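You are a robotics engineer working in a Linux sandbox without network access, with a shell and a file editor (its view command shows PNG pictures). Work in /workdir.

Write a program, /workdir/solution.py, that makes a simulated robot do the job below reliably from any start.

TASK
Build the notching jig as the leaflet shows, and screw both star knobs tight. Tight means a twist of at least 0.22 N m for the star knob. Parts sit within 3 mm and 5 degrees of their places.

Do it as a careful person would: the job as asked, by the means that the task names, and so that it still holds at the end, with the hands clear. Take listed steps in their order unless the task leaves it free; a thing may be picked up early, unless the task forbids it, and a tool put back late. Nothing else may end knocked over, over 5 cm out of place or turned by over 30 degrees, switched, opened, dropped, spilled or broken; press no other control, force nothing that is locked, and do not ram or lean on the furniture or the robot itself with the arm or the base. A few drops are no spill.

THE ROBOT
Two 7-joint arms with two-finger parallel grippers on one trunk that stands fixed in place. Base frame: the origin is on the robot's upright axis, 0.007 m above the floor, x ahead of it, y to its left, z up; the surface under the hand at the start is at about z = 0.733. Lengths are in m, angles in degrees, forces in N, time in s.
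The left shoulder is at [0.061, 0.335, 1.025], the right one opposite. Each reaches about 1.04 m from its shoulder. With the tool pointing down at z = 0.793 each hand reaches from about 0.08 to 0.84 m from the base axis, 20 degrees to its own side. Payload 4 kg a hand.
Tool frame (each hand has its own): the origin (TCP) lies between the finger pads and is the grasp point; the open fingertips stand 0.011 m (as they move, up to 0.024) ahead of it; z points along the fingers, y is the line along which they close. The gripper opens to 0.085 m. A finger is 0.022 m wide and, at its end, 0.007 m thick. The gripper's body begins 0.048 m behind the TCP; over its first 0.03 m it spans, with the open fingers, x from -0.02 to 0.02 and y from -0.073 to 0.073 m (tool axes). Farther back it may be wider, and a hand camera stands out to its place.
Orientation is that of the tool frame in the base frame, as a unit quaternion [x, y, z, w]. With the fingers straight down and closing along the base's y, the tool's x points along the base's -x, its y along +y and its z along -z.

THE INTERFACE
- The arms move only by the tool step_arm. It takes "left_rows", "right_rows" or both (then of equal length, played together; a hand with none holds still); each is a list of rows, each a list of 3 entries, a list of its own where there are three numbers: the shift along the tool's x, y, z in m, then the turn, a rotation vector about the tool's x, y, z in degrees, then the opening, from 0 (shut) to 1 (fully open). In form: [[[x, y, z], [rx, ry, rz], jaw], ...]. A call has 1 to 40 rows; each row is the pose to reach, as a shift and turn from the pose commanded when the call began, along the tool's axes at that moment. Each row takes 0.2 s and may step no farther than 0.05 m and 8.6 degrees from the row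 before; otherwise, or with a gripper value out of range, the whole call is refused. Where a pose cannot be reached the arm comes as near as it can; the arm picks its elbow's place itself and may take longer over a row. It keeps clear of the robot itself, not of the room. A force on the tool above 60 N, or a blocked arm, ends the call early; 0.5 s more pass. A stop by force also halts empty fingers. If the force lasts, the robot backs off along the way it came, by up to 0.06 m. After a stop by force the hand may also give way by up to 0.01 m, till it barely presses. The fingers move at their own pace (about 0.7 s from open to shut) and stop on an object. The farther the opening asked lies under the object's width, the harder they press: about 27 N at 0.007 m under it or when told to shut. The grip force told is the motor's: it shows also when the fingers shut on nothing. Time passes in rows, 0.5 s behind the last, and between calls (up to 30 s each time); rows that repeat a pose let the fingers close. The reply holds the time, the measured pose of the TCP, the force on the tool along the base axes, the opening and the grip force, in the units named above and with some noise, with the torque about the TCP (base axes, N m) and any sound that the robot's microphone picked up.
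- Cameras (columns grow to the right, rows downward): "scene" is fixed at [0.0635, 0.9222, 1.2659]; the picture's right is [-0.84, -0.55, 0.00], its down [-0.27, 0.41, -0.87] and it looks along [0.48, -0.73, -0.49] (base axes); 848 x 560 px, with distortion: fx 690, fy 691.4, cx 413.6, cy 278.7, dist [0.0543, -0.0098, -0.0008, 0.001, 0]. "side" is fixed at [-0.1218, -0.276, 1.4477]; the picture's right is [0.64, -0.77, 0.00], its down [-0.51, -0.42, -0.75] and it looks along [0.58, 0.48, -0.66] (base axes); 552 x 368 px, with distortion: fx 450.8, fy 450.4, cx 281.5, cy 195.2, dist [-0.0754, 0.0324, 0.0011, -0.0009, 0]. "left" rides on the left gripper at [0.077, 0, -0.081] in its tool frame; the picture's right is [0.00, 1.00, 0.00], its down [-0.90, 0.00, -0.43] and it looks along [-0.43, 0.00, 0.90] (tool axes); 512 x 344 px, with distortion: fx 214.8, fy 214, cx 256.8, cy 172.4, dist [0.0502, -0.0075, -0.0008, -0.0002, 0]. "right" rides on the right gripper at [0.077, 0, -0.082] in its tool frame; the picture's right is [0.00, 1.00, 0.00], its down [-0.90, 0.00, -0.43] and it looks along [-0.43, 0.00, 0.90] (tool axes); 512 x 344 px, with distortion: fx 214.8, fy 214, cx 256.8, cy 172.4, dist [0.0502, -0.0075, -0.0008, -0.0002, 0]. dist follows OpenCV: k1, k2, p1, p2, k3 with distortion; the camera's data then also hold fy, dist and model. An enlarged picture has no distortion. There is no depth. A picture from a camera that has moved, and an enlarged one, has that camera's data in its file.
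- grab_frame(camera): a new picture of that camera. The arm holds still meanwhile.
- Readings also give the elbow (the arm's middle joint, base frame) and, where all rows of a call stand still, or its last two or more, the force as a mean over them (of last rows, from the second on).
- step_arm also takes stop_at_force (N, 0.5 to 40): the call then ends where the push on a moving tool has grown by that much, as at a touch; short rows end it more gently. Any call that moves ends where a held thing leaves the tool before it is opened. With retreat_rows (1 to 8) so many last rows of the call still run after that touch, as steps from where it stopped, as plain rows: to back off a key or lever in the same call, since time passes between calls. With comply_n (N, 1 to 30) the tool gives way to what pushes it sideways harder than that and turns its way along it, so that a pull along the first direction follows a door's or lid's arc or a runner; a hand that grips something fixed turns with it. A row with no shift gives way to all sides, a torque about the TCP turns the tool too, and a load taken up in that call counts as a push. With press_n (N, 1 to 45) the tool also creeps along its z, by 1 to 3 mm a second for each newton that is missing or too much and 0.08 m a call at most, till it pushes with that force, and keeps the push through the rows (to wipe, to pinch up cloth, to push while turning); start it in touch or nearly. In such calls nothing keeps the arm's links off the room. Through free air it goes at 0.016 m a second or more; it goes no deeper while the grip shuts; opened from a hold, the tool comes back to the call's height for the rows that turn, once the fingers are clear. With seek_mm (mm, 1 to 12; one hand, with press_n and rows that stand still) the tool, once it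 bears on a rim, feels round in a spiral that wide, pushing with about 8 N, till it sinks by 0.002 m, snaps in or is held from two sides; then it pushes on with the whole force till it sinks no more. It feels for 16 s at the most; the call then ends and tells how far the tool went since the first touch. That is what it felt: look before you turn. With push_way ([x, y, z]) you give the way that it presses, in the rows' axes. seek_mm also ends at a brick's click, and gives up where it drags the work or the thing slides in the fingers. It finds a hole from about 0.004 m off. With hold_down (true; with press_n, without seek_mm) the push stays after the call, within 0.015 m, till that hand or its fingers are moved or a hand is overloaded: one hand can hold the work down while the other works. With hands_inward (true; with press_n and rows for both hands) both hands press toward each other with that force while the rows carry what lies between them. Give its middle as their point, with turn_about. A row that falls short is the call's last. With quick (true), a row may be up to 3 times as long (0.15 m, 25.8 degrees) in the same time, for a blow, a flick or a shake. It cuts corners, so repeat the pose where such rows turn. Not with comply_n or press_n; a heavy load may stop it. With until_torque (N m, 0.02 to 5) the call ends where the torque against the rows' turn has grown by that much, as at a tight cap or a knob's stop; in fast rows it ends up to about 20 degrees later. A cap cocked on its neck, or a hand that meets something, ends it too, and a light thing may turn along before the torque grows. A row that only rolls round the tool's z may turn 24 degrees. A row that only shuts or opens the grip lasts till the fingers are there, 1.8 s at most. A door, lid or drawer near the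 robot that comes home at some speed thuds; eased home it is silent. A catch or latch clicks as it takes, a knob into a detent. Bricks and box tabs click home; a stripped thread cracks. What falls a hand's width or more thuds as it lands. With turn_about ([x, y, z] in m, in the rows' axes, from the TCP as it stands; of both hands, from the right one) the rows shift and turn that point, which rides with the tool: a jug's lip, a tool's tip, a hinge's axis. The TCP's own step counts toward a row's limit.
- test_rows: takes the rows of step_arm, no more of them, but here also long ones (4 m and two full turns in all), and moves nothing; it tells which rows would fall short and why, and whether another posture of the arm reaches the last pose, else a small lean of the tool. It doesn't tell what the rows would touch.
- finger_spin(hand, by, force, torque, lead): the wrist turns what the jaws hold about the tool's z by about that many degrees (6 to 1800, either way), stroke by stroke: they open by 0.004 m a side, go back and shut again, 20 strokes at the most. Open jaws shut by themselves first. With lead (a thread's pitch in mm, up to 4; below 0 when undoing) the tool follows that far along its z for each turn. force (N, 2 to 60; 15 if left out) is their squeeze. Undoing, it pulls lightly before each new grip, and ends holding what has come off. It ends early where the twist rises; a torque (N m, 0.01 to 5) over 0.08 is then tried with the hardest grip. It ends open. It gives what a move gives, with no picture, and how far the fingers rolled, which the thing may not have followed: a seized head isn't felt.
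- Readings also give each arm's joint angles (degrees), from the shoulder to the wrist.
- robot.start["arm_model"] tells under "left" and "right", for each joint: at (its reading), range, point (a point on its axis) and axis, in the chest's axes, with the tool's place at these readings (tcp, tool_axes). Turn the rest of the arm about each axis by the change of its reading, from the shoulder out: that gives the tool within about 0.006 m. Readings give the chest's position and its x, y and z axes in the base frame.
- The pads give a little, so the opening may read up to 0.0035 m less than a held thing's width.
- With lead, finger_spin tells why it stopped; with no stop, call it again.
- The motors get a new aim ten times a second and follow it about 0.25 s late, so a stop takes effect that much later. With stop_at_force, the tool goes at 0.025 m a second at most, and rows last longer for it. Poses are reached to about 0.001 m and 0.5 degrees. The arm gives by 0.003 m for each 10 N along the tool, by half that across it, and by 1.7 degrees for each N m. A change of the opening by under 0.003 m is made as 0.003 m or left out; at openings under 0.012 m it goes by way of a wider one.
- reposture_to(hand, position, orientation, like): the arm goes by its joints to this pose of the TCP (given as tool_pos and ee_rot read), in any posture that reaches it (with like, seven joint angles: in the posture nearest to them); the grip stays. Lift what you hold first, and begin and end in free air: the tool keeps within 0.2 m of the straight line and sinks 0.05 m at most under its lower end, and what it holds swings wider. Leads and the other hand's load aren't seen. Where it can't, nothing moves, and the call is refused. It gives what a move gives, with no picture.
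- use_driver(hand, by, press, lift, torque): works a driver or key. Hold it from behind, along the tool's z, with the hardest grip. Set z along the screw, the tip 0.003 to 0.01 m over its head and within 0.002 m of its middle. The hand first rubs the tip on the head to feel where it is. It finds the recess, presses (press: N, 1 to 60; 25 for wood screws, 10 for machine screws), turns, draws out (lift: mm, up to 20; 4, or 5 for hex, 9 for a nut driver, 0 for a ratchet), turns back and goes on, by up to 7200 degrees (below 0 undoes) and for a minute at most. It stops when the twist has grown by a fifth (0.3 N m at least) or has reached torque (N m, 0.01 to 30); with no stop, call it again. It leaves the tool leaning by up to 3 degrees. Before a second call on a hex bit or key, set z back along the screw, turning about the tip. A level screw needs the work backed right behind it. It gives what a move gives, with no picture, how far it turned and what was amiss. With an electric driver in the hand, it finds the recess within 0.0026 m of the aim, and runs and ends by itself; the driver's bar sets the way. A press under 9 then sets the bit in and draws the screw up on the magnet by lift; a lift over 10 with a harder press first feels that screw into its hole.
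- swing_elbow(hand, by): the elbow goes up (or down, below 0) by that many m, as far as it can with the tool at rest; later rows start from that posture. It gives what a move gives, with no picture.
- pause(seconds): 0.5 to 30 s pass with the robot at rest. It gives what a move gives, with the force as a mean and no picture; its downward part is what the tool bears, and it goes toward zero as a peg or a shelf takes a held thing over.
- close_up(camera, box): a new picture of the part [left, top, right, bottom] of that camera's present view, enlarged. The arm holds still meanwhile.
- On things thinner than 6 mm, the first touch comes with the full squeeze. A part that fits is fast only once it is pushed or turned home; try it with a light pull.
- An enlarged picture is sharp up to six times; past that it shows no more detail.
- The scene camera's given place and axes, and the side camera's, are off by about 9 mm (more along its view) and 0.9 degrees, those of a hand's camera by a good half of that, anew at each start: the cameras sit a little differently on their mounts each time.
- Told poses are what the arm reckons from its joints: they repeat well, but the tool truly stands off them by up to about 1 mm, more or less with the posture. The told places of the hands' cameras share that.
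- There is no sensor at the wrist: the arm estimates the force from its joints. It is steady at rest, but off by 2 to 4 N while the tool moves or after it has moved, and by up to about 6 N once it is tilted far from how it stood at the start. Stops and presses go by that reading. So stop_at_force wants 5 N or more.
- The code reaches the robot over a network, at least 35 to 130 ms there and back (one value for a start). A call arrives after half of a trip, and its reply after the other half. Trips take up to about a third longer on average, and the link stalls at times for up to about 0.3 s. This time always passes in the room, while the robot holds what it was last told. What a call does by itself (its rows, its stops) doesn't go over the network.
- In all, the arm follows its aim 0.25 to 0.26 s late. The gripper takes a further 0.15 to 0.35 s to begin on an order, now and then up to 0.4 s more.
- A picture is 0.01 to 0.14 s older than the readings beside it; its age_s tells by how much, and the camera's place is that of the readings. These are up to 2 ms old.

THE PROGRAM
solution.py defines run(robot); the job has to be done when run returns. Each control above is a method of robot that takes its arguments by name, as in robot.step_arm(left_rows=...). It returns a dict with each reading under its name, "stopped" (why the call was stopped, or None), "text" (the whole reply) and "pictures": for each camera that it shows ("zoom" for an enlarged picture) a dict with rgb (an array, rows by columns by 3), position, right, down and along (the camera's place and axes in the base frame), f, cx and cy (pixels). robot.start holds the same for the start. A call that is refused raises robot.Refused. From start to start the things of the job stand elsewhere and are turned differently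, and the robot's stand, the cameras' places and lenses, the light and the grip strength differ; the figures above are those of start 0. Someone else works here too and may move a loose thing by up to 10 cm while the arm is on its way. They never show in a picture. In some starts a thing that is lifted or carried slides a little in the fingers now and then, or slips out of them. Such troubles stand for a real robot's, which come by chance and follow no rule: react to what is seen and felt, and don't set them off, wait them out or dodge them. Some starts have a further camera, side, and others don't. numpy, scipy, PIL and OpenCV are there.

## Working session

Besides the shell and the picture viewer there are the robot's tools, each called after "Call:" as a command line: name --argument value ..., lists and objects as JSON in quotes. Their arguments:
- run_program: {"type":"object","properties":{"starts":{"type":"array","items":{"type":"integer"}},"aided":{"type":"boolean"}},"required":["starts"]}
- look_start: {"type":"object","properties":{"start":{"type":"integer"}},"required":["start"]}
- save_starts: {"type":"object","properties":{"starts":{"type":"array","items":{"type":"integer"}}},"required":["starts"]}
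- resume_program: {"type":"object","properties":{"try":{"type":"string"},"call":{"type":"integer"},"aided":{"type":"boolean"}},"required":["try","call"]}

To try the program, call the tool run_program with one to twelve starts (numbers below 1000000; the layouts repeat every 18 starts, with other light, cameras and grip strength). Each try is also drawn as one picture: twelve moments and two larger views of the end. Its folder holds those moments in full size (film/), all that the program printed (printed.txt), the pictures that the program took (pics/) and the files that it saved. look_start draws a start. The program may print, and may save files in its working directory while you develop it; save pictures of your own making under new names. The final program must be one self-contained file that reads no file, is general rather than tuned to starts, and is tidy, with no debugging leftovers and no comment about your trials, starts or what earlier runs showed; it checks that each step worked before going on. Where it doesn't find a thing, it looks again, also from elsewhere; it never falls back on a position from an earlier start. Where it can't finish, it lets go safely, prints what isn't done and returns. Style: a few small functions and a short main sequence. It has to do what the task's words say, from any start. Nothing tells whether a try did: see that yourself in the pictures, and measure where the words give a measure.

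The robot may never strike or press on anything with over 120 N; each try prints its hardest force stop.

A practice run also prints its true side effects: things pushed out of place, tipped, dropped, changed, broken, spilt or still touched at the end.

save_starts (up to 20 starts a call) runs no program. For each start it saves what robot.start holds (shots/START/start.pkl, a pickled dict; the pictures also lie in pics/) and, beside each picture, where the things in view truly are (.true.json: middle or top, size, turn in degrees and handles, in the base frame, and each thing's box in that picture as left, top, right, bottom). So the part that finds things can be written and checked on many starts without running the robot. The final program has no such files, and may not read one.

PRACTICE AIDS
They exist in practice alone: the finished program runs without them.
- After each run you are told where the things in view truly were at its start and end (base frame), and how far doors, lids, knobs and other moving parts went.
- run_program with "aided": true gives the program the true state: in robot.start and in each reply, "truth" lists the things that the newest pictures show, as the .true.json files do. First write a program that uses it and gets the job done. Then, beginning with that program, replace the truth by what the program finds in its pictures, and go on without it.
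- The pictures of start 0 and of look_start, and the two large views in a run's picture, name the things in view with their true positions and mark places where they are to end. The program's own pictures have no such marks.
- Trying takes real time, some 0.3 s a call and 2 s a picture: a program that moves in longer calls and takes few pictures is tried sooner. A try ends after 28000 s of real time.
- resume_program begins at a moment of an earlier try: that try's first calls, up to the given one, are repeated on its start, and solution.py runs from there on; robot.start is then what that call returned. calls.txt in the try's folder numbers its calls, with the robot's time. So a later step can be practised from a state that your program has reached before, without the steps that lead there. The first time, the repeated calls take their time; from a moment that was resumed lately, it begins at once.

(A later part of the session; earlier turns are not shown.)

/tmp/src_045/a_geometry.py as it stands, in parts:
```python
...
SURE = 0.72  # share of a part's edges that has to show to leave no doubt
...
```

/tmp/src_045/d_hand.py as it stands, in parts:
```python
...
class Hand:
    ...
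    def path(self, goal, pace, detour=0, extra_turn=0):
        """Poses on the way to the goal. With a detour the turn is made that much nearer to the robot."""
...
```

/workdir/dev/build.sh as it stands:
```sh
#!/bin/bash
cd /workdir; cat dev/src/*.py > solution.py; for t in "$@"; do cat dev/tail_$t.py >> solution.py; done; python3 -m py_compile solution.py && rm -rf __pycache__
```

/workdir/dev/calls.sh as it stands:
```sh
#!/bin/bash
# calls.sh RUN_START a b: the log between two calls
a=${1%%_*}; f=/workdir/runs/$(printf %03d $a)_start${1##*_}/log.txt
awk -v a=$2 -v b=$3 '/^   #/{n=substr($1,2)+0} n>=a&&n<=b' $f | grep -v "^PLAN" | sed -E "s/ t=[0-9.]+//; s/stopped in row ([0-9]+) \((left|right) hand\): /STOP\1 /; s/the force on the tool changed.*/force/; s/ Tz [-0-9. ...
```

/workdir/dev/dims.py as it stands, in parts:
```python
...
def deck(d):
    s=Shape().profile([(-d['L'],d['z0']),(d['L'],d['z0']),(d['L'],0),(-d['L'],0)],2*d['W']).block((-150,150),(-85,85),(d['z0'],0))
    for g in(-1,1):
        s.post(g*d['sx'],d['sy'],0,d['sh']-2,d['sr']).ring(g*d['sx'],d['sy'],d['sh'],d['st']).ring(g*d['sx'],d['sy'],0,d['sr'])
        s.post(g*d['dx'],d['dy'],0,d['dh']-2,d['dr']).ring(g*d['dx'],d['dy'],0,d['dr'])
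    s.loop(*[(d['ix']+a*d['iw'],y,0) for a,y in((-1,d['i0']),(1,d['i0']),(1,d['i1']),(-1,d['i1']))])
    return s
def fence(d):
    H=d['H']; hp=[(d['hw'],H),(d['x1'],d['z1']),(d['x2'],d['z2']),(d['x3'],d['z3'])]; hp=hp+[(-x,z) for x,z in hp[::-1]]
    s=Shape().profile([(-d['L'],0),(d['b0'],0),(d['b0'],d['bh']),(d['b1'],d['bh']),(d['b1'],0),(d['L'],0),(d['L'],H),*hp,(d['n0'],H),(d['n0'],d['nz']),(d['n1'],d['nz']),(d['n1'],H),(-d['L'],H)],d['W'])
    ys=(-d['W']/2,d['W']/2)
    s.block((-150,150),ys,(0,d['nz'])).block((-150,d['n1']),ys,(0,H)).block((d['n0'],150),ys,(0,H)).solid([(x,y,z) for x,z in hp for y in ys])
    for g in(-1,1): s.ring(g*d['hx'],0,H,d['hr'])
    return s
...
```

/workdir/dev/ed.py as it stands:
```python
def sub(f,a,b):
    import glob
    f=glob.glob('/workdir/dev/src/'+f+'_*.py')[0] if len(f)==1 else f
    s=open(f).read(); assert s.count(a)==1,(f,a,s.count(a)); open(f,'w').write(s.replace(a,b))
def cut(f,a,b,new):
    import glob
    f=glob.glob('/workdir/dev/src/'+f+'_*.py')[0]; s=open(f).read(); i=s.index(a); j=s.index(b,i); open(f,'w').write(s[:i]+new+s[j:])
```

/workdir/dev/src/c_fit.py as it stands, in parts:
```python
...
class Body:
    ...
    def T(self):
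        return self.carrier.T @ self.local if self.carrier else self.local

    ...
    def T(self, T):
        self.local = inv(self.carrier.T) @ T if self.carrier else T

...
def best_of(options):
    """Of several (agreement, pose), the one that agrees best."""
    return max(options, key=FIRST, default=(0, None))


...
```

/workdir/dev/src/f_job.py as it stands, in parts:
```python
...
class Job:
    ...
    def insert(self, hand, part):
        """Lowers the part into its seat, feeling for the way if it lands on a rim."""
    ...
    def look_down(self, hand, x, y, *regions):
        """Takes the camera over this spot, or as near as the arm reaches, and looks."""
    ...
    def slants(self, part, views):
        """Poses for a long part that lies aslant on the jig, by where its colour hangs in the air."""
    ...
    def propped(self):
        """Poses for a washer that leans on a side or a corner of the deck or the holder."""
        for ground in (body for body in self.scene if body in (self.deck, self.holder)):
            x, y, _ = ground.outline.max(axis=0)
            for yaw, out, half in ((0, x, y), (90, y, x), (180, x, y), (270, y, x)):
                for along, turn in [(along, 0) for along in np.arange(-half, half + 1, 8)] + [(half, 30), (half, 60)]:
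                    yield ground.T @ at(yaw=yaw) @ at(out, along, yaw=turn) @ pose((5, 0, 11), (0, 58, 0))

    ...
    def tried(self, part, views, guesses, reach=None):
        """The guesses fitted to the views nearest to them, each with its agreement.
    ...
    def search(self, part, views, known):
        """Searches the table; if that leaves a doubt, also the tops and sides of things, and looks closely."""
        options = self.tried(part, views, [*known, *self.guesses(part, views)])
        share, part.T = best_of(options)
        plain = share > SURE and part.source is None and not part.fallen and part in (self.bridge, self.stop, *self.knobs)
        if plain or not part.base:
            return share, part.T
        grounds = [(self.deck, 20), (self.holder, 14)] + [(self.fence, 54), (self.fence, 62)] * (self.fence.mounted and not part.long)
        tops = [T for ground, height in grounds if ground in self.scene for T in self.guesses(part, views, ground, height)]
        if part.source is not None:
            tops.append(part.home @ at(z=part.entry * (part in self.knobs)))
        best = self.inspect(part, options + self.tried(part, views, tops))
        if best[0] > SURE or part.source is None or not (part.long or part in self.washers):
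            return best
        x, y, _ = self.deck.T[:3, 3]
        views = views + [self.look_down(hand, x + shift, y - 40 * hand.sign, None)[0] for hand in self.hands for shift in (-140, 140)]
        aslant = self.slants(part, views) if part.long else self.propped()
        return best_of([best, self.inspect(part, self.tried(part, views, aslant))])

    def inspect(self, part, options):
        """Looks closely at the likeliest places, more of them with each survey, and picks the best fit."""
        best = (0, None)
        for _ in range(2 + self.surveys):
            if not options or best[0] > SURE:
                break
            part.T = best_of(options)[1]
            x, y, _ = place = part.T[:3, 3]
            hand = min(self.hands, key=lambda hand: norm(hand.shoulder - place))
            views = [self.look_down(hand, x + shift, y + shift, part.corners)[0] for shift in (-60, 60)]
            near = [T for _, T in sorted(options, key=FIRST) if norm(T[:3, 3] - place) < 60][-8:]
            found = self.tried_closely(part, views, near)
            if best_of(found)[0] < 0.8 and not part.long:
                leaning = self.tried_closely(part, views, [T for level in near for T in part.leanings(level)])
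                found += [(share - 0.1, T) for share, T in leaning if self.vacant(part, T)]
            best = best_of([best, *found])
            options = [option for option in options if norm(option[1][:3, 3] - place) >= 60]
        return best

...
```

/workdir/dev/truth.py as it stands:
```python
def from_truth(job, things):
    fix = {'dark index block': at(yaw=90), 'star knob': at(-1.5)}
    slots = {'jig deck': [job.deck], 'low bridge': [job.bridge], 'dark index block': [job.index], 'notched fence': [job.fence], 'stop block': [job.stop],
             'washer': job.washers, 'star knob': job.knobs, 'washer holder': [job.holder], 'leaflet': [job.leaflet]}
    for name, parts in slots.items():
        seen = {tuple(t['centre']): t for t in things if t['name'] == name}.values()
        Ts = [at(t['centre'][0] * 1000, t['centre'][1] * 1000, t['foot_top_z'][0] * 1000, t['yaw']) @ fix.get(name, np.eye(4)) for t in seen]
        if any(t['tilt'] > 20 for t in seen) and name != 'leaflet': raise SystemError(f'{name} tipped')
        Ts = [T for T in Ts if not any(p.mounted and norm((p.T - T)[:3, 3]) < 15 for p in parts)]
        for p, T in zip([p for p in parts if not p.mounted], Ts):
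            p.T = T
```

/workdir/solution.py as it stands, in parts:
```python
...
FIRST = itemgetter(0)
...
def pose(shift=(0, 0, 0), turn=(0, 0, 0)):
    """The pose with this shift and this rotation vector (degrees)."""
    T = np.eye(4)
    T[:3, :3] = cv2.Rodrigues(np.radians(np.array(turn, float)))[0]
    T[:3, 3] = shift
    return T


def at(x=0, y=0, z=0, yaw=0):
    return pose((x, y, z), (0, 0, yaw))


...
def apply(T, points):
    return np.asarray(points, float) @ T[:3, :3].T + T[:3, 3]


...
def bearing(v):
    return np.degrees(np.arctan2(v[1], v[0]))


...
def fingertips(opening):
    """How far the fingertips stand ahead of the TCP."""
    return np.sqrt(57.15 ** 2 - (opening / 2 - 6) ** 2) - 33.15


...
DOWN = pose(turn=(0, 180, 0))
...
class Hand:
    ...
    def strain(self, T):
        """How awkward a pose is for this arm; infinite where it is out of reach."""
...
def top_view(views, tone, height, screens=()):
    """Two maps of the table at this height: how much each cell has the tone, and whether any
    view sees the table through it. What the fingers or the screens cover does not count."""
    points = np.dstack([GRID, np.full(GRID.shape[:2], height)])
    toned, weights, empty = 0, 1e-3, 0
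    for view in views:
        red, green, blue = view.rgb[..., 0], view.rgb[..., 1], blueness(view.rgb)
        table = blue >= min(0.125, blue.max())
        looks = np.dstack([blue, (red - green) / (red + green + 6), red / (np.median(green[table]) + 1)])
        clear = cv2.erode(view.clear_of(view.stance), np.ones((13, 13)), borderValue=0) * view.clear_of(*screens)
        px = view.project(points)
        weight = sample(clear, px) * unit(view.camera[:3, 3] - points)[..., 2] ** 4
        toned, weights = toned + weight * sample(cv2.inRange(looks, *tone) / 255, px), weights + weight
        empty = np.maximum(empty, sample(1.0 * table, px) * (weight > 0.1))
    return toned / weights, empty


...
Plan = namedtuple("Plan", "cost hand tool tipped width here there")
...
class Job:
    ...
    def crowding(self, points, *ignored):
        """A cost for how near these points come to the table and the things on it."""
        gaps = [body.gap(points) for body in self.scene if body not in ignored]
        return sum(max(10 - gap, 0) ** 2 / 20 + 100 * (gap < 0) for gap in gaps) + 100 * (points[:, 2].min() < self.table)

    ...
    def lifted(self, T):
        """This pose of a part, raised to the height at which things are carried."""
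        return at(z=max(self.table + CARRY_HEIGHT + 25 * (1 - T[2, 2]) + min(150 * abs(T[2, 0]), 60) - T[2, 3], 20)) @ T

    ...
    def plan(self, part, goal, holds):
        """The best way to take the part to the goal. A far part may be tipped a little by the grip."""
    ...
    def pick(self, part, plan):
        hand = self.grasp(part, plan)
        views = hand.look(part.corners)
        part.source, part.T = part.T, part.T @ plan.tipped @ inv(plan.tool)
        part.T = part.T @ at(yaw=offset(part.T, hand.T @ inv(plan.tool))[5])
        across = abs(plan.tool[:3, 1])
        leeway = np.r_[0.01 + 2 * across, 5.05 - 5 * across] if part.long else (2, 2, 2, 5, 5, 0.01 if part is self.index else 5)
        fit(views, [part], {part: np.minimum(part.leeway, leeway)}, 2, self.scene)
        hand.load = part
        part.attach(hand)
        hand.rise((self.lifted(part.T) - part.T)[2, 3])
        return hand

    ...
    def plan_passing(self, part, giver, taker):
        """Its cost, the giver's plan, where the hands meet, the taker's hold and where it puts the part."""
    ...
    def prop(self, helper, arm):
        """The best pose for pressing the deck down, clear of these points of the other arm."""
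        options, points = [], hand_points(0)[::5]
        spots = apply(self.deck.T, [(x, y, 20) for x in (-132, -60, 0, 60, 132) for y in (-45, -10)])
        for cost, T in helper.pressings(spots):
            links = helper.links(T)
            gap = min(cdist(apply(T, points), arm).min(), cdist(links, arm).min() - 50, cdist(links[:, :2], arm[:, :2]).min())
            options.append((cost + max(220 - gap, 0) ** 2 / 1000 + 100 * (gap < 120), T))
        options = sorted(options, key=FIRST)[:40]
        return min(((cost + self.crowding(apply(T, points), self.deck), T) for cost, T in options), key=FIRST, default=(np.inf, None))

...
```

```bash
cd /workdir && python3 - <<'E'
import sys; sys.path.insert(0,'/workdir/dev')
from ed import *
cut('f','''        if best[0] > SURE or part.source is None or not (part.long''','''    def inspect(''','''        if best[0] < SURE and part.source is not None and (part.long or part in self.washers):
            return best_of([best, self.search_aslant(part, views)])
        return best

    def search_aslant(self, part, views):
        """Looks round the jig for a long part or a washer that has come to lean on something."""
        x, y, _ = self.deck.T[:3, 3]
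        views = views + [self.look_down(hand, x + shift, y - 40 * hand.sign, None)[0] for hand in self.hands for shift in (-140, 140)]
        options = self.tried(part, views, self.slants(part, views) if part.long else self.propped())
        return self.inspect(part, options) if part.long or best_of(options)[0] < SURE else best_of(options)

''')
E
dev/build.sh log state r
```

```text
(no output)
```

Call:
resume_program --try "052_start27" --call 102

```text
start 27: the program ran to its end; ended at 407 s after 80 calls; force stops 0; side effects: none; picture: runs/056_start27/film.png
truly, at the start (base frame, m): jig deck middle [0.404, 0.029, 0.772], turned 4.0 degrees; low bridge middle [0.472, 0.373, 0.754], turned 4.0 degrees; dark index block middle [0.305, -0.291, 0.744], turned -34.0 degrees; notched fence middle [0.465, 0.23, 0.766], turned 16.0 degrees; stop block middle [0.345, -0.132, 0.759], turned -93.0 degrees; washer middle [0.536, -0.123, 0.761], turned -96.0 degrees; washer middle [0.53, -0.177, 0.761], turned -96.0 degrees; star knob middle [0.566, -0.307, 0.748], turned -97.0 degrees; star knob middle [0.359, -0.232, 0.748], turned -55.0 degrees; leaflet middle [0.743, -0.018, 0.868], turned -95.0 degrees; washer holder middle [0.53, -0.175, 0.75], turned -96.0 degrees
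truly, at the end (base frame, m): jig deck middle [0.403, 0.029, 0.772], turned 4.0 degrees; low bridge middle [0.472, 0.373, 0.754], turned 4.0 degrees; dark index block middle [0.305, -0.291, 0.744], turned -34.0 degrees; notched fence middle [0.399, 0.087, 0.786], turned 4.0 degrees; stop block middle [0.345, -0.132, 0.759], turned -93.0 degrees; washer middle [0.275, 0.078, 0.799], turned 153.0 degrees; washer middle [0.53, -0.177, 0.761], turned -96.0 degrees; star knob middle [0.566, -0.307, 0.748], turned -97.0 degrees; star knob middle [0.359, -0.232, 0.748], turned -55.0 degrees; dark wedge middle [0.36, 0.559, 0.779], turned -92.0 degrees; dark wedge middle [0.362, 0.619, 0.779], turned -92.0 degrees; wedge holder middle [0.361, 0.589, 0.75], turned -92.0 degrees; washer holder middle [0.53, -0.175, 0.75], turned -96.0 degrees
OK
```

Call:
resume_program --try "044_start29" --call 300

```text
start 29: the program ran to its end; ended at 1684 s after 371 calls; force stops 0; side effects: none; picture: runs/057_start29/film.png
truly, at the start (base frame, m): jig deck middle [0.408, 0.181, 0.772], turned 94.0 degrees; low bridge middle [0.37, 0.462, 0.755], turned -176.0 degrees; dark index block middle [0.368, -0.059, 0.745], turned 9.0 degrees; notched fence middle [0.353, 0.363, 0.767], turned 7.0 degrees; stop block middle [0.566, 0.273, 0.76], turned -142.0 degrees; washer middle [0.55, -0.052, 0.761], turned -92.0 degrees; washer middle [0.549, -0.106, 0.761], turned -92.0 degrees; star knob middle [0.425, -0.067, 0.748], turned 72.0 degrees; star knob middle [0.292, 0.003, 0.748], turned -163.0 degrees; leaflet middle [0.735, 0.142, 0.869], turned -84.0 degrees; washer holder middle [0.549, -0.104, 0.75], turned -92.0 degrees; dark wedge middle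 [0.281, 0.622, 0.78], turned -85.0 degrees
truly, at the end (base frame, m): jig deck middle [0.408, 0.181, 0.772], turned 94.0 degrees; low bridge middle [0.37, 0.462, 0.755], turned -176.0 degrees; dark index block middle [0.368, -0.059, 0.745], turned 9.0 degrees; notched fence middle [0.35, 0.177, 0.787], turned 94.0 degrees; stop block middle [0.566, 0.273, 0.76], turned -142.0 degrees; washer middle [0.55, -0.052, 0.761], turned -92.0 degrees; washer middle [0.398, 0.024, 0.747], turned 178.0 degrees; star knob middle [0.424, -0.073, 0.748], turned 71.0 degrees; star knob middle [0.292, 0.003, 0.748], turned -163.0 degrees; dark wedge middle [0.281, 0.622, 0.78], turned -85.0 degrees; dark wedge middle [0.276, 0.681, 0.78], turned -85.0 degrees; wedge holder middle [0.278, 0.652, 0.751], turned -85.0 degrees
@ 66 Trouble: the washer was not found
@ 199 Trouble: the washer was not found
@ 280 Trouble: the washer was not found
@ 370 Trouble: the washer was not found
```

```bash
cd /workdir && grep -h "tried washer 188\|DRAG\|TROUBLE" runs/057_start29/log.txt | cut -c1-130; c=$(grep -m1 DRAG runs/057_start29/log.txt | awk '{print $NF}'); dev/calls.sh 57_29 $((c+1)) $((c+8)) 130
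```

```text
TROUBLE the washer was not found 66
DRAG ['washer'] call 117
TROUBLE the washer was not found 199
TROUBLE the washer was not found 280
TROUBLE the washer was not found 370
 #118 repo r -> [329.8 -499.9 1060.2] F [0.4, -0.1, -0.5] w 85.3 0.0 q [-33, 2, 0, 102, 0, 76, 2] 
 #119 step l 16r [-131.35 319.18 130.85] [31. -12.6 102.] -> [374.8 157.7 929.1] F [-1.3, 2.1, -0.8] w 0.0 28.1 q [23, 34, -34, 98
 #120 step l 9r [158.25 22.97 -22.57] [-1.6 -12.9 45.5] -> [395.8 8.1 871.7] F [-0.2, 2.7, -1.6] w 0.0 28.5 q [42, 62, -38, 62, 45
 #121 step l 5r [48.33 -30.78 65.65] [-0.4 -0. -0.2] -> [398.2 9.1 784.5] F [-1.3, 2.4, -4.4] w 0.0 28.0 q [42, 70, -35, 63, 46, 1
 #122 step l 15r [11.6 -6.68 14.86] [-0. -0. 0.] {stop_at_force: 8} -> [398.2 8.1 772.3] F [-2.4, 1.3, 1.0] w 0.0 28.0 q [43, 71, 
 #123 step l 23r [14.06 -23.67 -21.61] [-0. -0. 0.] {press_n: 8} -> [411.8 -20.4 761.4] F [-4.5, 7.3, 8.0] w 0.0 28.3 q [46, 76, -
 #124 step l 13r [-62.44 36.61 -79.01] [0. -0. 0.] -> [411. -22.3 863.7] F [-1.2, 1.8, -2.8] w 0.0 28.1 q [46, 66, -34, 50, 44, 11
 #125 step l 16r [-284.86 229.58 141.37] [-12.5 31.1 -101.8] -> [354.5 341.2 1000.4] F [0.1, 0.7, -2.0] w 0.0 27.9 q [-7, 3, -18, 
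```

```bash
cd /workdir && dev/build.sh && cp -r dev/src /tmp/src_057 && wc -l solution.py && grep -n -i "open(\|pickle\|truth\|trial\|debug\|print(" solution.py; awk 'length>130' solution.py | wc -l; python3 - <<'E'
import ast,re
s=open('/workdir/solution.py').read(); t=ast.parse(s)
fs=[n for n in ast.walk(t) if isinstance(n,ast.FunctionDef)]
print(len(fs),max((n.end_lineno-n.lineno+1,n.name) for n in fs),[n.name for n in fs if len(re.findall(r'\b'+n.name+r'\b',s))<2])
E
sed -n '/def guesses/,/def slants/p;/def search(/,/def inspect/p' solution.py
```

```text
1549 solution.py
1530:                print(f"Trouble: {trouble}")
1546:            print(f"Stopped at the {part.name}: {trouble}. Not done:", ", ".join(rest.name for rest in job.steps[done:]))
1549:    print("The jig is built and both star knobs are tight.")
6
169 (27, '__init__') []
    def guesses(self, part, views, ground=None, height=0):
        """Poses that suit the part's colour and outline, on the table or on a ground of this height."""
        level, lost = self.table + height, part.source is not None and not part.long
        screens = [body for body in self.scene if body not in (part, ground) and body.T[2, 3] > level - 10]
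        for rest in part.rests():
            toned, empty = top_view(views, part.tone, level + apply(rest, (0, 0, part.waist))[2], screens * lost)
            toned, by_outline = (toned, 0.5) if part.long else (toned * table_top(empty), 0.2)
            filled = by_outline * (1 - empty) + (1 - by_outline) * toned * (1 - empty / 2)
            maps = (toned, 1 - toned) if ground else (filled, empty)
            places = [place for place in likely_places(*maps, apply(rest, part.outline))
                      if self.vacant(part, place @ at(z=level) @ rest)
                      and (not ground or ground.gap(apply(place, [(0, 0, level)])) < 1 + 150 * part.long)]
            yaws = (0, part.period / 2) if abs(rest[2, 2]) > 0.9 else range(0, 360, 45 if part in self.knobs else 180)
            for place, yaw in itertools.product(places[:4 if part.base else 1], yaws):
                yield place @ at(z=level, yaw=yaw) @ rest

    def slants(self, part, views):
    def search(self, part, views, known):
        """Searches the table; if that leaves a doubt, also the tops and sides of things, and looks closely."""
        options = self.tried(part, views, [*known, *self.guesses(part, views)])
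        share, part.T = best_of(options)
        plain = share > SURE and part.source is None and not part.fallen and part in (self.bridge, self.stop, *self.knobs)
        if plain or not part.base:
            return share, part.T
        grounds = [(self.deck, 20), (self.holder, 14)] + [(self.fence, 54), (self.fence, 62)] * (self.fence.mounted and not part.long)
        tops = [T for ground, height in grounds if ground in self.scene for T in self.guesses(part, views, ground, height)]
        if part.source is not None:
            tops.append(part.home @ at(z=part.entry * (part in self.knobs)))
        best = self.inspect(part, options + self.tried(part, views, tops))
        if best[0] < SURE and part.source is not None and (part.long or part in self.washers):
            return best_of([best, self.search_aslant(part, views)])
        return best

    def search_aslant(self, part, views):
        """Looks round the jig for a long part or a washer that has come to lean on something."""
        x, y, _ = self.deck.T[:3, 3]
        views = views + [self.look_down(hand, x + shift, y - 40 * hand.sign, None)[0] for hand in self.hands for shift in (-140, 140)]
        options = self.tried(part, views, self.slants(part, views) if part.long else self.propped())
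        return self.inspect(part, options) if part.long or best_of(options)[0] < SURE else best_of(options)

    def inspect(self, part, options):
```

```bash
cd /workdir && awk 'length>128{print FILENAME": "$0}' dev/src/*.py
```

```text
dev/src/d_hand.py:         return norm(wrist - self.shoulder) / (self.upper_arm + self.forearm), np.degrees(np.arccos(forearm[2])), bearing(forearm)
dev/src/f_job.py:         for (rank, (yaw, width, height, depth)), flip, lean in itertools.product(enumerate(grips or self.grips), (0, 180), leans):
dev/src/f_job.py:             tool = frame @ at(0, 0, height, yaw + flip) @ DOWN @ pose(turn=(0, lean, 0)) @ at(-aside, 0, depth - fingertips(width))
dev/src/f_job.py:         leeway = np.r_[0.01 + 2 * across, 5.05 - 5 * across] if part.long else (2, 2, 2, 5, 5, 0.01 if part is self.index else 5)
dev/src/f_job.py:         lift = min((Plan(cost + giver.strain(part.T @ tool) + giver.strain(self.lifted(part.T) @ tool) + giver.strain(meeting @ tool)
dev/src/f_job.py:         _, lift, meeting, taker, tool, place = min((self.plan_passing(part, *hands) for hands in (self.hands, self.hands[::-1])), key=FIRST)
dev/src/f_job.py:         return min(((cost + self.crowding(apply(T, points), self.deck), T) for cost, T in options), key=FIRST, default=(np.inf, None))
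dev/src/f_job.py:         grounds = [(self.deck, 20), (self.holder, 14)] + [(self.fence, 54), (self.fence, 62)] * (self.fence.mounted and not part.long)
dev/src/f_job.py:         views = views + [self.look_down(hand, x + shift, y - 40 * hand.sign, None)[0] for hand in self.hands for shift in (-140, 140)]
```

```bash
cd /workdir && python3 - <<'E'
import sys; sys.path.insert(0,'/workdir/dev')
from ed import *
sub('d','''        return norm(wrist - self.shoulder) / (self.upper_arm + self.forearm), np.degrees(np.arccos(forearm[2])), bearing(forearm)''',
'''        stretch = norm(wrist - self.shoulder) / (self.upper_arm + self.forearm)
        return stretch, np.degrees(np.arccos(forearm[2])), bearing(forearm)''')
sub('f','''        for (rank, (yaw, width, height, depth)), flip, lean in itertools.product(enumerate(grips or self.grips), (0, 180), leans):''',
'''        ranked = enumerate(grips or self.grips)
        for (rank, (yaw, width, height, depth)), flip, lean in itertools.product(ranked, (0, 180), leans):''')
sub('f','''            tool = frame @ at(0, 0, height, yaw + flip) @ DOWN @ pose(turn=(0, lean, 0)) @ at(-aside, 0, depth - fingertips(width))''',
'''            contact = frame @ at(0, 0, height, yaw + flip) @ DOWN @ pose(turn=(0, lean, 0))
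            tool = contact @ at(-aside, 0, depth - fingertips(width))''')
sub('f','''        across = abs(plan.tool[:3, 1])
        leeway = np.r_[0.01 + 2 * across, 5.05 - 5 * across] if part.long else (2, 2, 2, 5, 5, 0.01 if part is self.index else 5)''',
'''        across, swivel = abs(plan.tool[:3, 1]), 0.01 if part is self.index else 5
        leeway = np.r_[0.01 + 2 * across, 5.05 - 5 * across] if part.long else (2, 2, 2, 5, 5, swivel)''')
sub('f','''        lift = min((Plan(cost + giver.strain(part.T @ tool) + giver.strain(self.lifted(part.T) @ tool) + giver.strain(meeting @ tool)''',
'''        lift = min((Plan(cost + sum(giver.strain(T @ tool) for T in (part.T, self.lifted(part.T), meeting))''')
sub('f','''        _, lift, meeting, taker, tool, place = min((self.plan_passing(part, *hands) for hands in (self.hands, self.hands[::-1])), key=FIRST)''',
'''        plans = [self.plan_passing(part, *hands) for hands in (self.hands, self.hands[::-1])]
        _, lift, meeting, taker, tool, place = min(plans, key=FIRST)''')
sub('f','''        options = sorted(options, key=FIRST)[:40]
        return min(((cost + self.crowding(apply(T, points), self.deck), T) for cost, T in options), key=FIRST, default=(np.inf, None))''',
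'''        options = [(cost + self.crowding(apply(T, points), self.deck), T) for cost, T in sorted(options, key=FIRST)[:40]]
        return min(options, key=FIRST, default=(np.inf, None))''')
sub('f','''        grounds = [(self.deck, 20), (self.holder, 14)] + [(self.fence, 54), (self.fence, 62)] * (self.fence.mounted and not part.long)''',
'''        grounds = [(self.deck, 20), (self.holder, 14)]
        if self.fence.mounted and not part.long:
            grounds += [(self.fence, 54), (self.fence, 62)]''')
sub('f','''        views = views + [self.look_down(hand, x + shift, y - 40 * hand.sign, None)[0] for hand in self.hands for shift in (-140, 140)]''',
'''        views = views + [self.look_down(hand, x + shift, y - 40 * hand.sign, None)[0]
                         for hand in self.hands for shift in (-140, 140)]''')
sub('f','''        level, lost = self.table + height, part.source is not None and not part.long
        screens = [body for body in self.scene if body not in (part, ground) and body.T[2, 3] > level - 10]
''','''        level, screens = self.table + height, []
        if part.source is not None and not part.long:
            screens = [body for body in self.scene if body not in (part, ground) and body.T[2, 3] > level - 10]
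''')
sub('f','screens * lost)','screens)')
E
dev/build.sh && python3 dev/plans.py | diff - /tmp/plans_d.txt && python3 dev/ready.py bridge 4 && rm -rf /tmp/src_057 && cp -r dev/src /tmp/src_057 && md5sum solution.py
```

```text
0:(453,333)D r0 ok1 1s | 1:(490,290) r0 ok0 0s | 2:(614,454) r0 ok0 0s | 3:(558,490) r0 ok1 0s
45e50f33c78afb857198b39ab2ac3ca3  solution.py
```

Call:
run_program --starts '[78,79,80,81,82,83,84,85,93,106,113,128]'

```text
start 78: the program ran to its end; ended at 1091 s after 545 calls; force stops 0; side effects: none; picture: runs/058_start78/film.png
truly, at the start (base frame, m): jig deck middle [0.414, 0.248, 0.786], turned -86.0 degrees; low bridge middle [0.457, 0.623, 0.769], turned 7.0 degrees; dark index block middle [0.238, 0.235, 0.759], turned 120.0 degrees; notched fence middle [0.367, 0.494, 0.781], turned 21.0 degrees; stop block middle [0.457, -0.029, 0.774], turned -154.0 degrees; washer middle [0.547, 0.037, 0.775], turned -67.0 degrees; washer middle [0.568, -0.013, 0.775], turned -67.0 degrees; star knob middle [0.366, 0.028, 0.762], turned 48.0 degrees; star knob middle [0.387, -0.045, 0.762], turned -44.0 degrees; leaflet middle [0.758, 0.288, 0.883], turned -84.0 degrees; washer holder middle [0.567, -0.011, 0.764], turned -67.0 degrees
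truly, at the end (base frame, m): jig deck middle [0.414, 0.252, 0.786], turned -85.0 degrees; low bridge middle [0.344, 0.246, 0.789], turned -85.0 degrees; dark index block middle [0.466, 0.204, 0.773], turned 95.0 degrees; notched fence middle [0.472, 0.257, 0.801], turned -85.0 degrees; stop block middle [0.467, 0.325, 0.798], turned -176.0 degrees; washer middle [0.482, 0.132, 0.813], turned -10.0 degrees; washer middle [0.462, 0.381, 0.813], turned 46.0 degrees; star knob middle [0.461, 0.382, 0.827], turned 143.0 degrees; star knob middle [0.483, 0.133, 0.827], turned 71.0 degrees; dark wedge middle [0.284, 0.7, 0.794], turned -86.0 degrees; dark wedge middle [0.28, 0.759, 0.794], turned -86.0 degrees; wedge holder middle [0.282, 0.73, 0.765], turned -86.0 degrees
Trouble: the star knob is not where it was expected
The jig is built and both star knobs are tight.

start 79: the program ran to its end; ended at 1273 s after 678 calls; force stops 0; side effects: none; picture: runs/058_start79/film.png
truly, at the start (base frame, m): jig deck middle [0.389, 0.217, 0.767], turned 180.0 degrees; low bridge middle [0.383, 0.526, 0.75], turned -160.0 degrees; dark index block middle [0.343, -0.044, 0.74], turned -169.0 degrees; notched fence middle [0.433, 0.363, 0.762], turned 10.0 degrees; stop block middle [0.317, -0.163, 0.755], turned -123.0 degrees; washer middle [0.563, 0.028, 0.756], turned -113.0 degrees; washer middle [0.543, -0.021, 0.756], turned -113.0 degrees; star knob middle [0.288, -0.03, 0.743], turned -163.0 degrees; star knob middle [0.409, 0.031, 0.743], turned -88.0 degrees; washer holder middle [0.543, -0.02, 0.745], turned -113.0 degrees; leaflet middle [0.767, 0.123, 0.863], turned -86.0 degrees
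truly, at the end (base frame, m): jig deck middle [0.387, 0.219, 0.767], turned 179.0 degrees; low bridge middle [0.388, 0.289, 0.77], turned 179.0 degrees; dark index block middle [0.335, 0.171, 0.754], turned 180.0 degrees; notched fence middle [0.387, 0.161, 0.782], turned 179.0 degrees; stop block middle [0.455, 0.16, 0.779], turned -91.0 degrees; washer middle [0.262, 0.161, 0.794], turned -148.0 degrees; washer middle [0.512, 0.16, 0.794], turned -73.0 degrees; star knob middle [0.513, 0.159, 0.808], turned -25.0 degrees; star knob middle [0.263, 0.163, 0.808], turned 45.0 degrees; dark wedge middle [0.328, 0.656, 0.775], turned -91.0 degrees; dark wedge middle [0.328, 0.716, 0.775], turned -91.0 degrees; wedge holder middle [0.328, 0.686, 0.746], turned -91.0 degrees
The jig is built and both star knobs are tight.

start 80: the program ran to its end; ended at 1149 s after 571 calls; force stops 0; side effects: none; picture: runs/058_start80/film.png
truly, at the start (base frame, m): jig deck middle [0.425, 0.105, 0.772], turned -174.0 degrees; low bridge middle [0.502, 0.452, 0.755], turned -12.0 degrees; dark index block middle [0.375, -0.027, 0.745], turned 69.0 degrees; notched fence middle [0.485, 0.278, 0.767], turned -9.0 degrees; stop block middle [0.393, -0.237, 0.76], turned 125.0 degrees; washer middle [0.511, -0.084, 0.761], turned -53.0 degrees; washer middle [0.544, -0.127, 0.761], turned -53.0 degrees; star knob middle [0.393, -0.126, 0.748], turned 143.0 degrees; star knob middle [0.556, -0.255, 0.748], turned -62.0 degrees; washer holder middle [0.543, -0.126, 0.75], turned -53.0 degrees
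truly, at the end (base frame, m): jig deck middle [0.428, 0.103, 0.772], turned -174.0 degrees; low bridge middle [0.422, 0.173, 0.775], turned 6.0 degrees; dark index block middle [0.381, 0.05, 0.759], turned 6.0 degrees; notched fence middle [0.434, 0.045, 0.787], turned -174.0 degrees; stop block middle [0.502, 0.052, 0.784], turned -84.0 degrees; washer middle [0.31, 0.033, 0.799], turned 10.0 degrees; washer middle [0.559, 0.058, 0.799], turned -57.0 degrees; star knob middle [0.308, 0.033, 0.813], turned -171.0 degrees; star knob middle [0.56, 0.059, 0.813], turned 46.0 degrees; dark wedge middle [0.326, 0.582, 0.78], turned -84.0 degrees; dark wedge middle [0.32, 0.641, 0.78], turned -84.0 degrees; wedge holder middle [0.323, 0.611, 0.751], turned -84.0 degrees
Trouble: the bridge slipped out of the fingers
The jig is built and both star knobs are tight.

start 81: the program ran to its end; ended at 1064 s after 540 calls; force stops 0; side effects: none; picture: runs/058_start81/film.png
truly, at the start (base frame, m): jig deck middle [0.404, 0.029, 0.78], turned 4.0 degrees; low bridge middle [0.472, 0.373, 0.762], turned 4.0 degrees; dark index block middle [0.305, -0.291, 0.752], turned -34.0 degrees; notched fence middle [0.465, 0.23, 0.774], turned 16.0 degrees; stop block middle [0.345, -0.132, 0.767], turned -93.0 degrees; washer middle [0.536, -0.123, 0.769], turned -96.0 degrees; washer middle [0.53, -0.177, 0.769], turned -96.0 degrees; star knob middle [0.566, -0.307, 0.756], turned -97.0 degrees; star knob middle [0.359, -0.232, 0.756], turned -55.0 degrees; leaflet middle [0.743, -0.018, 0.876], turned -95.0 degrees; washer holder middle [0.53, -0.175, 0.758], turned -96.0 degrees
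truly, at the end (base frame, m): jig deck middle [0.407, 0.027, 0.78], turned 4.0 degrees; low bridge middle [0.411, -0.043, 0.782], turned 3.0 degrees; dark index block middle [0.456, 0.078, 0.766], turned 3.0 degrees; notched fence middle [0.403, 0.085, 0.794], turned 3.0 degrees; stop block middle [0.335, 0.081, 0.791], turned -87.0 degrees; washer middle [0.528, 0.093, 0.807], turned -43.0 degrees; washer middle [0.278, 0.077, 0.807], turned -132.0 degrees; star knob middle [0.528, 0.094, 0.821], turned 73.0 degrees; star knob middle [0.28, 0.077, 0.821], turned -10.0 degrees; dark wedge middle [0.36, 0.559, 0.787], turned -92.0 degrees; dark wedge middle [0.362, 0.619, 0.787], turned -92.0 degrees; wedge holder middle [0.361, 0.589, 0.758], turned -92.0 degrees
The jig is built and both star knobs are tight.

start 82: the program ran to its end; ended at 1102 s after 540 calls; force stops 0; side effects: none; picture: runs/058_start82/film.png
truly, at the start (base frame, m): jig deck middle [0.48, 0.294, 0.78], turned -83.0 degrees; low bridge middle [0.513, 0.583, 0.762], turned 29.0 degrees; dark index block middle [0.414, 0.078, 0.752], turned 92.0 degrees; notched fence middle [0.325, 0.393, 0.774], turned -85.0 degrees; stop block middle [0.64, 0.253, 0.767], turned 131.0 degrees; washer middle [0.592, 0.079, 0.769], turned -79.0 degrees; washer middle [0.603, 0.026, 0.769], turned -79.0 degrees; star knob middle [0.49, -0.088, 0.756], turned -155.0 degrees; star knob middle [0.653, 0.189, 0.756], turned 21.0 degrees; washer holder middle [0.602, 0.028, 0.758], turned -79.0 degrees
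truly, at the end (base frame, m): jig deck middle [0.449, 0.264, 0.78], turned -83.0 degrees; low bridge middle [0.379, 0.256, 0.782], turned -83.0 degrees; dark index block middle [0.503, 0.218, 0.766], turned 97.0 degrees; notched fence middle [0.506, 0.27, 0.794], turned -83.0 degrees; stop block middle [0.498, 0.337, 0.791], turned 7.0 degrees; washer middle [0.521, 0.146, 0.807], turned -135.0 degrees; washer middle [0.492, 0.394, 0.807], turned 51.0 degrees; star knob middle [0.493, 0.394, 0.821], turned -11.0 degrees; star knob middle [0.52, 0.147, 0.821], turned 137.0 degrees; dark wedge middle [0.332, 0.74, 0.787], turned -83.0 degrees; wedge holder middle [0.328, 0.77, 0.758], turned -83.0 degrees
The jig is built and both star knobs are tight.

start 83: the program ran to its end; ended at 1165 s after 578 calls; force stops 0; side effects: none; picture: runs/058_start83/film.png
truly, at the start (base frame, m): jig deck middle [0.408, 0.181, 0.768], turned 94.0 degrees; low bridge middle [0.37, 0.462, 0.751], turned -176.0 degrees; dark index block middle [0.368, -0.059, 0.741], turned 9.0 degrees; notched fence middle [0.353, 0.363, 0.763], turned 7.0 degrees; stop block middle [0.566, 0.273, 0.756], turned -142.0 degrees; washer middle [0.55, -0.052, 0.757], turned -92.0 degrees; washer middle [0.549, -0.106, 0.757], turned -92.0 degrees; star knob middle [0.425, -0.067, 0.744], turned 72.0 degrees; star knob middle [0.292, 0.003, 0.744], turned -163.0 degrees; leaflet middle [0.735, 0.142, 0.865], turned -84.0 degrees; washer holder middle [0.549, -0.104, 0.746], turned -92.0 degrees
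truly, at the end (base frame, m): jig deck middle [0.409, 0.183, 0.768], turned 94.0 degrees; low bridge middle [0.479, 0.188, 0.771], turned 93.0 degrees; dark index block middle [0.358, 0.232, 0.755], turned -87.0 degrees; notched fence middle [0.351, 0.18, 0.783], turned 93.0 degrees; stop block middle [0.355, 0.112, 0.78], turned -177.0 degrees; washer middle [0.344, 0.304, 0.795], turned -140.0 degrees; washer middle [0.358, 0.055, 0.795], turned -10.0 degrees; star knob middle [0.342, 0.305, 0.809], turned 169.0 degrees; star knob middle [0.36, 0.054, 0.809], turned -45.0 degrees; dark wedge middle [0.281, 0.622, 0.776], turned -85.0 degrees; dark wedge middle [0.276, 0.681, 0.776], turned -85.0 degrees; wedge holder middle [0.278, 0.652, 0.747], turned -85.0 degrees
Trouble: the star knob is not where it was expected
The jig is built and both star knobs are tight.

start 84: the program ran to its end; ended at 1051 s after 537 calls; force stops 0; side effects: none; picture: runs/058_start84/film.png
truly, at the start (base frame, m): jig deck middle [0.454, 0.189, 0.771], turned 27.0 degrees; low bridge middle [0.531, 0.498, 0.753], turned -15.0 degrees; dark index block middle [0.599, 0.02, 0.743], turned -27.0 degrees; notched fence middle [0.385, 0.369, 0.765], turned -176.0 degrees; stop block middle [0.343, -0.195, 0.758], turned 179.0 degrees; washer middle [0.524, -0.035, 0.76], turned -87.0 degrees; washer middle [0.526, -0.089, 0.76], turned -87.0 degrees; star knob middle [0.369, -0.112, 0.747], turned 142.0 degrees; star knob middle [0.386, -0.041, 0.747], turned 4.0 degrees; washer holder middle [0.526, -0.087, 0.749], turned -87.0 degrees; leaflet middle [0.785, 0.084, 0.867], turned -83.0 degrees
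truly, at the end (base frame, m): jig deck middle [0.456, 0.189, 0.771], turned 27.0 degrees; low bridge middle [0.487, 0.127, 0.773], turned 27.0 degrees; dark index block middle [0.481, 0.256, 0.757], turned 27.0 degrees; notched fence middle [0.43, 0.241, 0.785], turned 27.0 degrees; stop block middle [0.369, 0.211, 0.782], turned -63.0 degrees; washer middle [0.541, 0.297, 0.798], turned -22.0 degrees; washer middle [0.318, 0.185, 0.798], turned -92.0 degrees; star knob middle [0.318, 0.184, 0.812], turned -112.0 degrees; star knob middle [0.541, 0.299, 0.812], turned 100.0 degrees; dark wedge middle [0.312, 0.639, 0.778], turned -87.0 degrees; dark wedge middle [0.309, 0.699, 0.778], turned -87.0 degrees; wedge holder middle [0.31, 0.669, 0.749], turned -87.0 degrees
The jig is built and both star knobs are tight.

start 85: the program ran to its end; ended at 1071 s after 558 calls; force stops 0; side effects: none; picture: runs/058_start85/film.png
truly, at the start (base frame, m): jig deck middle [0.472, 0.043, 0.767], turned -92.0 degrees; low bridge middle [0.532, 0.363, 0.749], turned -2.0 degrees; dark index block middle [0.616, 0.002, 0.739], turned 89.0 degrees; notched fence middle [0.437, 0.265, 0.761], turned 168.0 degrees; stop block middle [0.341, -0.104, 0.754], turned 28.0 degrees; washer middle [0.498, -0.206, 0.756], turned -89.0 degrees; washer middle [0.499, -0.26, 0.756], turned -89.0 degrees; star knob middle [0.324, 0.139, 0.743], turned -61.0 degrees; star knob middle [0.412, -0.224, 0.743], turned -108.0 degrees; washer holder middle [0.499, -0.258, 0.745], turned -89.0 degrees; leaflet middle [0.795, 0.026, 0.863], turned -87.0 degrees
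truly, at the end (base frame, m): jig deck middle [0.476, 0.044, 0.767], turned -93.0 degrees; low bridge middle [0.406, 0.048, 0.769], turned -93.0 degrees; dark index block middle [0.521, -0.01, 0.753], turned 87.0 degrees; notched fence middle [0.534, 0.041, 0.781], turned -93.0 degrees; stop block middle [0.538, 0.109, 0.778], turned -3.0 degrees; washer middle [0.54, 0.166, 0.794], turned -27.0 degrees; washer middle [0.527, -0.083, 0.794], turned -13.0 degrees; star knob middle [0.529, -0.084, 0.808], turned -18.0 degrees; star knob middle [0.542, 0.166, 0.808], turned -17.0 degrees; dark wedge middle [0.395, 0.506, 0.774], turned -92.0 degrees; dark wedge middle [0.397, 0.566, 0.774], turned -92.0 degrees; wedge holder middle [0.396, 0.536, 0.745], turned -92.0 degrees; washer holder middle [0.499, -0.258, 0.745], turned -89.0 degrees
The jig is built and both star knobs are tight.

start 93: the program ran to its end; ended at 1148 s after 576 calls; force stops 0; side effects: none; picture: runs/058_start93/film.png
truly, at the start (base frame, m): jig deck middle [0.581, 0.142, 0.774], turned -174.0 degrees; low bridge middle [0.612, 0.507, 0.757], turned -178.0 degrees; dark index block middle [0.492, 0.006, 0.747], turned 26.0 degrees; notched fence middle [0.782, 0.202, 0.769], turned -90.0 degrees; stop block middle [0.709, -0.047, 0.762], turned -82.0 degrees; washer middle [0.623, -0.115, 0.763], turned -85.0 degrees; washer middle [0.627, -0.169, 0.763], turned -85.0 degrees; star knob middle [0.473, -0.169, 0.75], turned -115.0 degrees; star knob middle [0.771, -0.121, 0.75], turned -45.0 degrees; washer holder middle [0.627, -0.167, 0.752], turned -85.0 degrees; dark wedge middle [0.52, 0.612, 0.782], turned -90.0 degrees
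truly, at the end (base frame, m): jig deck middle [0.551, 0.115, 0.774], turned -176.0 degrees; low bridge middle [0.547, 0.185, 0.777], turned -177.0 degrees; dark index block middle [0.502, 0.064, 0.761], turned 4.0 degrees; notched fence middle [0.554, 0.057, 0.789], turned -176.0 degrees; stop block middle [0.621, 0.062, 0.786], turned -86.0 degrees; washer middle [0.679, 0.066, 0.801], turned -50.0 degrees; washer middle [0.429, 0.05, 0.801], turned -109.0 degrees; star knob middle [0.68, 0.065, 0.815], turned -24.0 degrees; star knob middle [0.43, 0.051, 0.815], turned 47.0 degrees; dark wedge middle [0.52, 0.612, 0.782], turned -90.0 degrees; dark wedge middle [0.52, 0.672, 0.782], turned -90.0 degrees; wedge holder middle [0.52, 0.642, 0.753], turned -90.0 degrees
The jig is built and both star knobs are tight.

start 106: the program ran to its end; ended at 1070 s after 539 calls; force stops 0; side effects: none; picture: runs/058_start106/film.png
truly, at the start (base frame, m): jig deck middle [0.657, 0.198, 0.778], turned 9.0 degrees; low bridge middle [0.873, 0.397, 0.761], turned -41.0 degrees; dark index block middle [0.398, -0.135, 0.751], turned 69.0 degrees; notched fence middle [0.776, 0.376, 0.773], turned -42.0 degrees; stop block middle [0.432, -0.071, 0.766], turned 168.0 degrees; washer middle [0.635, -0.092, 0.767], turned -127.0 degrees; washer middle [0.602, -0.135, 0.767], turned -127.0 degrees; star knob middle [0.502, 0.016, 0.754], turned 39.0 degrees; star knob middle [0.377, -0.015, 0.754], turned 76.0 degrees; washer holder middle [0.604, -0.134, 0.756], turned -127.0 degrees
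truly, at the end (base frame, m): jig deck middle [0.621, 0.213, 0.778], turned 9.0 degrees; low bridge middle [0.633, 0.144, 0.781], turned 9.0 degrees; dark index block middle [0.665, 0.269, 0.765], turned 9.0 degrees; notched fence middle [0.612, 0.27, 0.793], turned 9.0 degrees; stop block middle [0.545, 0.259, 0.79], turned -81.0 degrees; washer middle [0.736, 0.29, 0.805], turned -60.0 degrees; washer middle [0.488, 0.25, 0.805], turned -80.0 degrees; star knob middle [0.734, 0.291, 0.819], turned 157.0 degrees; star knob middle [0.487, 0.25, 0.819], turned 158.0 degrees
The jig is built and both star knobs are tight.

start 113: the program ran to its end; ended at 1151 s after 566 calls; force stops 0; side effects: none; picture: runs/058_start113/film.png
truly, at the start (base frame, m): jig deck middle [0.673, 0.183, 0.774], turned -105.0 degrees; low bridge middle [0.618, 0.527, 0.756], turned -162.0 degrees; dark index block middle [0.537, -0.044, 0.746], turned 24.0 degrees; notched fence middle [0.669, 0.392, 0.768], turned 3.0 degrees; stop block middle [0.564, -0.223, 0.761], turned -139.0 degrees; washer middle [0.774, -0.047, 0.763], turned -97.0 degrees; washer middle [0.767, -0.1, 0.763], turned -97.0 degrees; star knob middle [0.48, 0.261, 0.75], turned -19.0 degrees; star knob middle [0.549, -0.137, 0.75], turned -81.0 degrees; washer holder middle [0.768, -0.098, 0.752], turned -97.0 degrees
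truly, at the end (base frame, m): jig deck middle [0.639, 0.168, 0.774], turned -106.0 degrees; low bridge middle [0.572, 0.187, 0.776], turned -106.0 degrees; dark index block middle [0.671, 0.105, 0.76], turned 74.0 degrees; notched fence middle [0.695, 0.151, 0.788], turned -106.0 degrees; stop block middle [0.714, 0.217, 0.785], turned -16.0 degrees; washer middle [0.66, 0.031, 0.801], turned -50.0 degrees; washer middle [0.729, 0.272, 0.801], turned -1.0 degrees; star knob middle [0.662, 0.032, 0.815], turned 39.0 degrees; star knob middle [0.73, 0.273, 0.815], turned 40.0 degrees; dark wedge middle [0.506, 0.63, 0.781], turned -84.0 degrees; dark wedge middle [0.5, 0.69, 0.781], turned -84.0 degrees; wedge holder middle [0.503, 0.66, 0.752], turned -84.0 degrees
The jig is built and both star knobs are tight.

start 128: the program ran to its end; ended at 1796 s after 840 calls; force stops 0; side effects: none; picture: runs/058_start128/film.png
truly, at the start (base frame, m): jig deck middle [0.635, 0.183, 0.774], turned -147.0 degrees; low bridge middle [0.634, 0.541, 0.756], turned -166.0 degrees; dark index block middle [0.475, -0.192, 0.746], turned 6.0 degrees; notched fence middle [0.658, 0.407, 0.768], turned 1.0 degrees; stop block middle [0.664, -0.136, 0.761], turned -137.0 degrees; washer middle [0.794, -0.001, 0.763], turned -97.0 degrees; washer middle [0.788, -0.054, 0.763], turned -97.0 degrees; star knob middle [0.602, -0.008, 0.75], turned 165.0 degrees; star knob middle [0.503, -0.128, 0.75], turned 83.0 degrees; washer holder middle [0.788, -0.052, 0.752], turned -97.0 degrees
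truly, at the end (base frame, m): jig deck middle [0.597, 0.167, 0.774], turned -149.0 degrees; low bridge middle [0.561, 0.227, 0.776], turned -149.0 degrees; dark index block middle [0.577, 0.1, 0.76], turned 31.0 degrees; notched fence middle [0.626, 0.117, 0.788], turned -149.0 degrees; stop block middle [0.685, 0.152, 0.785], turned -59.0 degrees; washer middle [0.519, 0.053, 0.801], turned -44.0 degrees; washer middle [0.734, 0.181, 0.801], turned -14.0 degrees; star knob middle [0.518, 0.052, 0.815], turned -139.0 degrees; star knob middle [0.733, 0.181, 0.815], turned -136.0 degrees; dark wedge middle [0.467, 0.65, 0.781], turned -85.0 degrees; dark wedge middle [0.462, 0.71, 0.781], turned -85.0 degrees; wedge holder middle [0.464, 0.68, 0.752], turned -85.0 degrees
Trouble: the index block slipped out of the fingers
Trouble: the fence slipped out of the fingers
Trouble: the fence slipped out of the fingers
Trouble: the stop block slipped out of the fingers
The jig is built and both star knobs are tight.
```

```bash
cd /workdir && md5sum solution.py && ls runs/058_start128 && cat > /tmp/chk.py <<'E'
import numpy as np
# deck(x,y,z,yaw), bridge, index, fence, stop, washers, knobs: true end places of run 058, in mm
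R={78:[(414,252,786,-85),(344,246,789),(466,204,773),(472,257,801),(467,325,798),(482,132,813),(462,381,813),(461,382,827),(483,133,827)],
79:[(387,219,767,179),(388,289,770),(335,171,754),(387,161,782),(455,160,779),(262,161,794),(512,160,794),(513,159,808),(263,163,808)],
80:[(428,103,772,-174),(422,173,775),(381,50,759),(434,45,787),(502,52,784),(310,33,799),(559,58,799),(308,33,813),(560,59,813)],
81:[(407,27,780,4),(411,-43,782),(456,78,766),(403,85,794),(335,81,791),(528,93,807),(278,77,807),(528,94,821),(280,77,821)],
82:[(449,264,780,-83),(379,256,782),(503,218,766),(506,270,794),(498,337,791),(521,146,807),(492,394,807),(493,394,821),(520,147,821)],
83:[(409,183,768,94),(479,188,771),(358,232,755),(351,180,783),(355,112,780),(344,304,795),(358,55,795),(342,305,809),(360,54,809)],
84:[(456,189,771,27),(487,127,773),(481,256,757),(430,241,785),(369,211,782),(541,297,798),(318,185,798),(318,184,812),(541,299,812)],
85:[(476,44,767,-93),(406,48,769),(521,-10,753),(534,41,781),(538,109,778),(540,166,794),(527,-83,794),(529,-84,808),(542,166,808)],
93:[(551,115,774,-176),(547,185,777),(502,64,761),(554,57,789),(621,62,786),(679,66,801),(429,50,801),(680,65,815),(430,51,815)],
106:[(621,213,778,9),(633,144,781),(665,269,765),(612,270,793),(545,259,790),(736,290,805),(488,250,805),(734,291,819),(487,250,819)],
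113:[(639,168,774,-106),(572,187,776),(671,105,760),(695,151,788),(714,217,785),(660,31,801),(729,272,801),(662,32,815),(730,273,815)],
128:[(597,167,774,-149),(561,227,776),(577,100,760),(626,117,788),(685,152,785),(519,53,801),(734,181,801),(518,52,815),(733,181,815)]}
N=np.array([(0,-70,2.5),(52,48,-13.5),(0,58,14.5),(-68,58,11.5),(125,58,27),(125,58,27),(125,58,41),(125,58,41)])
for k,v in R.items():
    a=np.radians(v[0][3]); M=np.array([[np.cos(a),-np.sin(a),0],[np.sin(a),np.cos(a),0],[0,0,1]])
    P=(np.array(v[1:],float)-v[0][:3])@M; P[4:,0]=abs(P[4:,0]); print(k,np.linalg.norm(P-N,axis=1).round(1))
E
python3 /tmp/chk.py; for s in 79 81; do echo $s $(grep -c until_torque runs/058_start$s/calls.txt); done; sed -n 300,303p runs/058_start79/calls.txt | cut -c1-200
```

```text
45e50f33c78afb857198b39ab2ac3ca3  solution.py
calls.txt
film
film.png
pics
printed.txt
solution.py
78 [0.6 0.7 0.5 1.3 0.9 1.3 0.4 0.6]
79 [0.5 1.3 1.1 1.2 2.4 1.6 2.  2. ]
80 [1.5 0.6 0.6 0.7 0.8 0.7 1.9 1.7]
81 [1.  0.9 0.5 1.  0.7 0.9 0.5 1.9]
82 [0.9 0.6 1.3 1.7 1.3 1.3 2.  1.8]
83 [0.5 0.9 1.2 1.3 1.6 2.  1.4 0.3]
84 [1.  0.9 0.7 1.3 0.4 1.1 0.3 1.6]
85 [0.6 0.7 0.5 0.7 0.5 0.9 1.6 1.6]
93 [1.  0.9 1.2 1.9 0.8 2.1 0.9 2.6]
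106 [1.2 0.7 0.6 0.9 0.6 0.9 1.8 1.6]
113 [0.6 0.6 1.2 0.8 0.9 0.3 1.7 1.1]
128 [0.5 1.1 1.  0.6 0.7 0.7 1.9 1.2]
79 0
81 0
300 627.4 s step_arm
301 631.5 s step_arm
302 632.9 s step_arm
303 634.3 s step_arm
```

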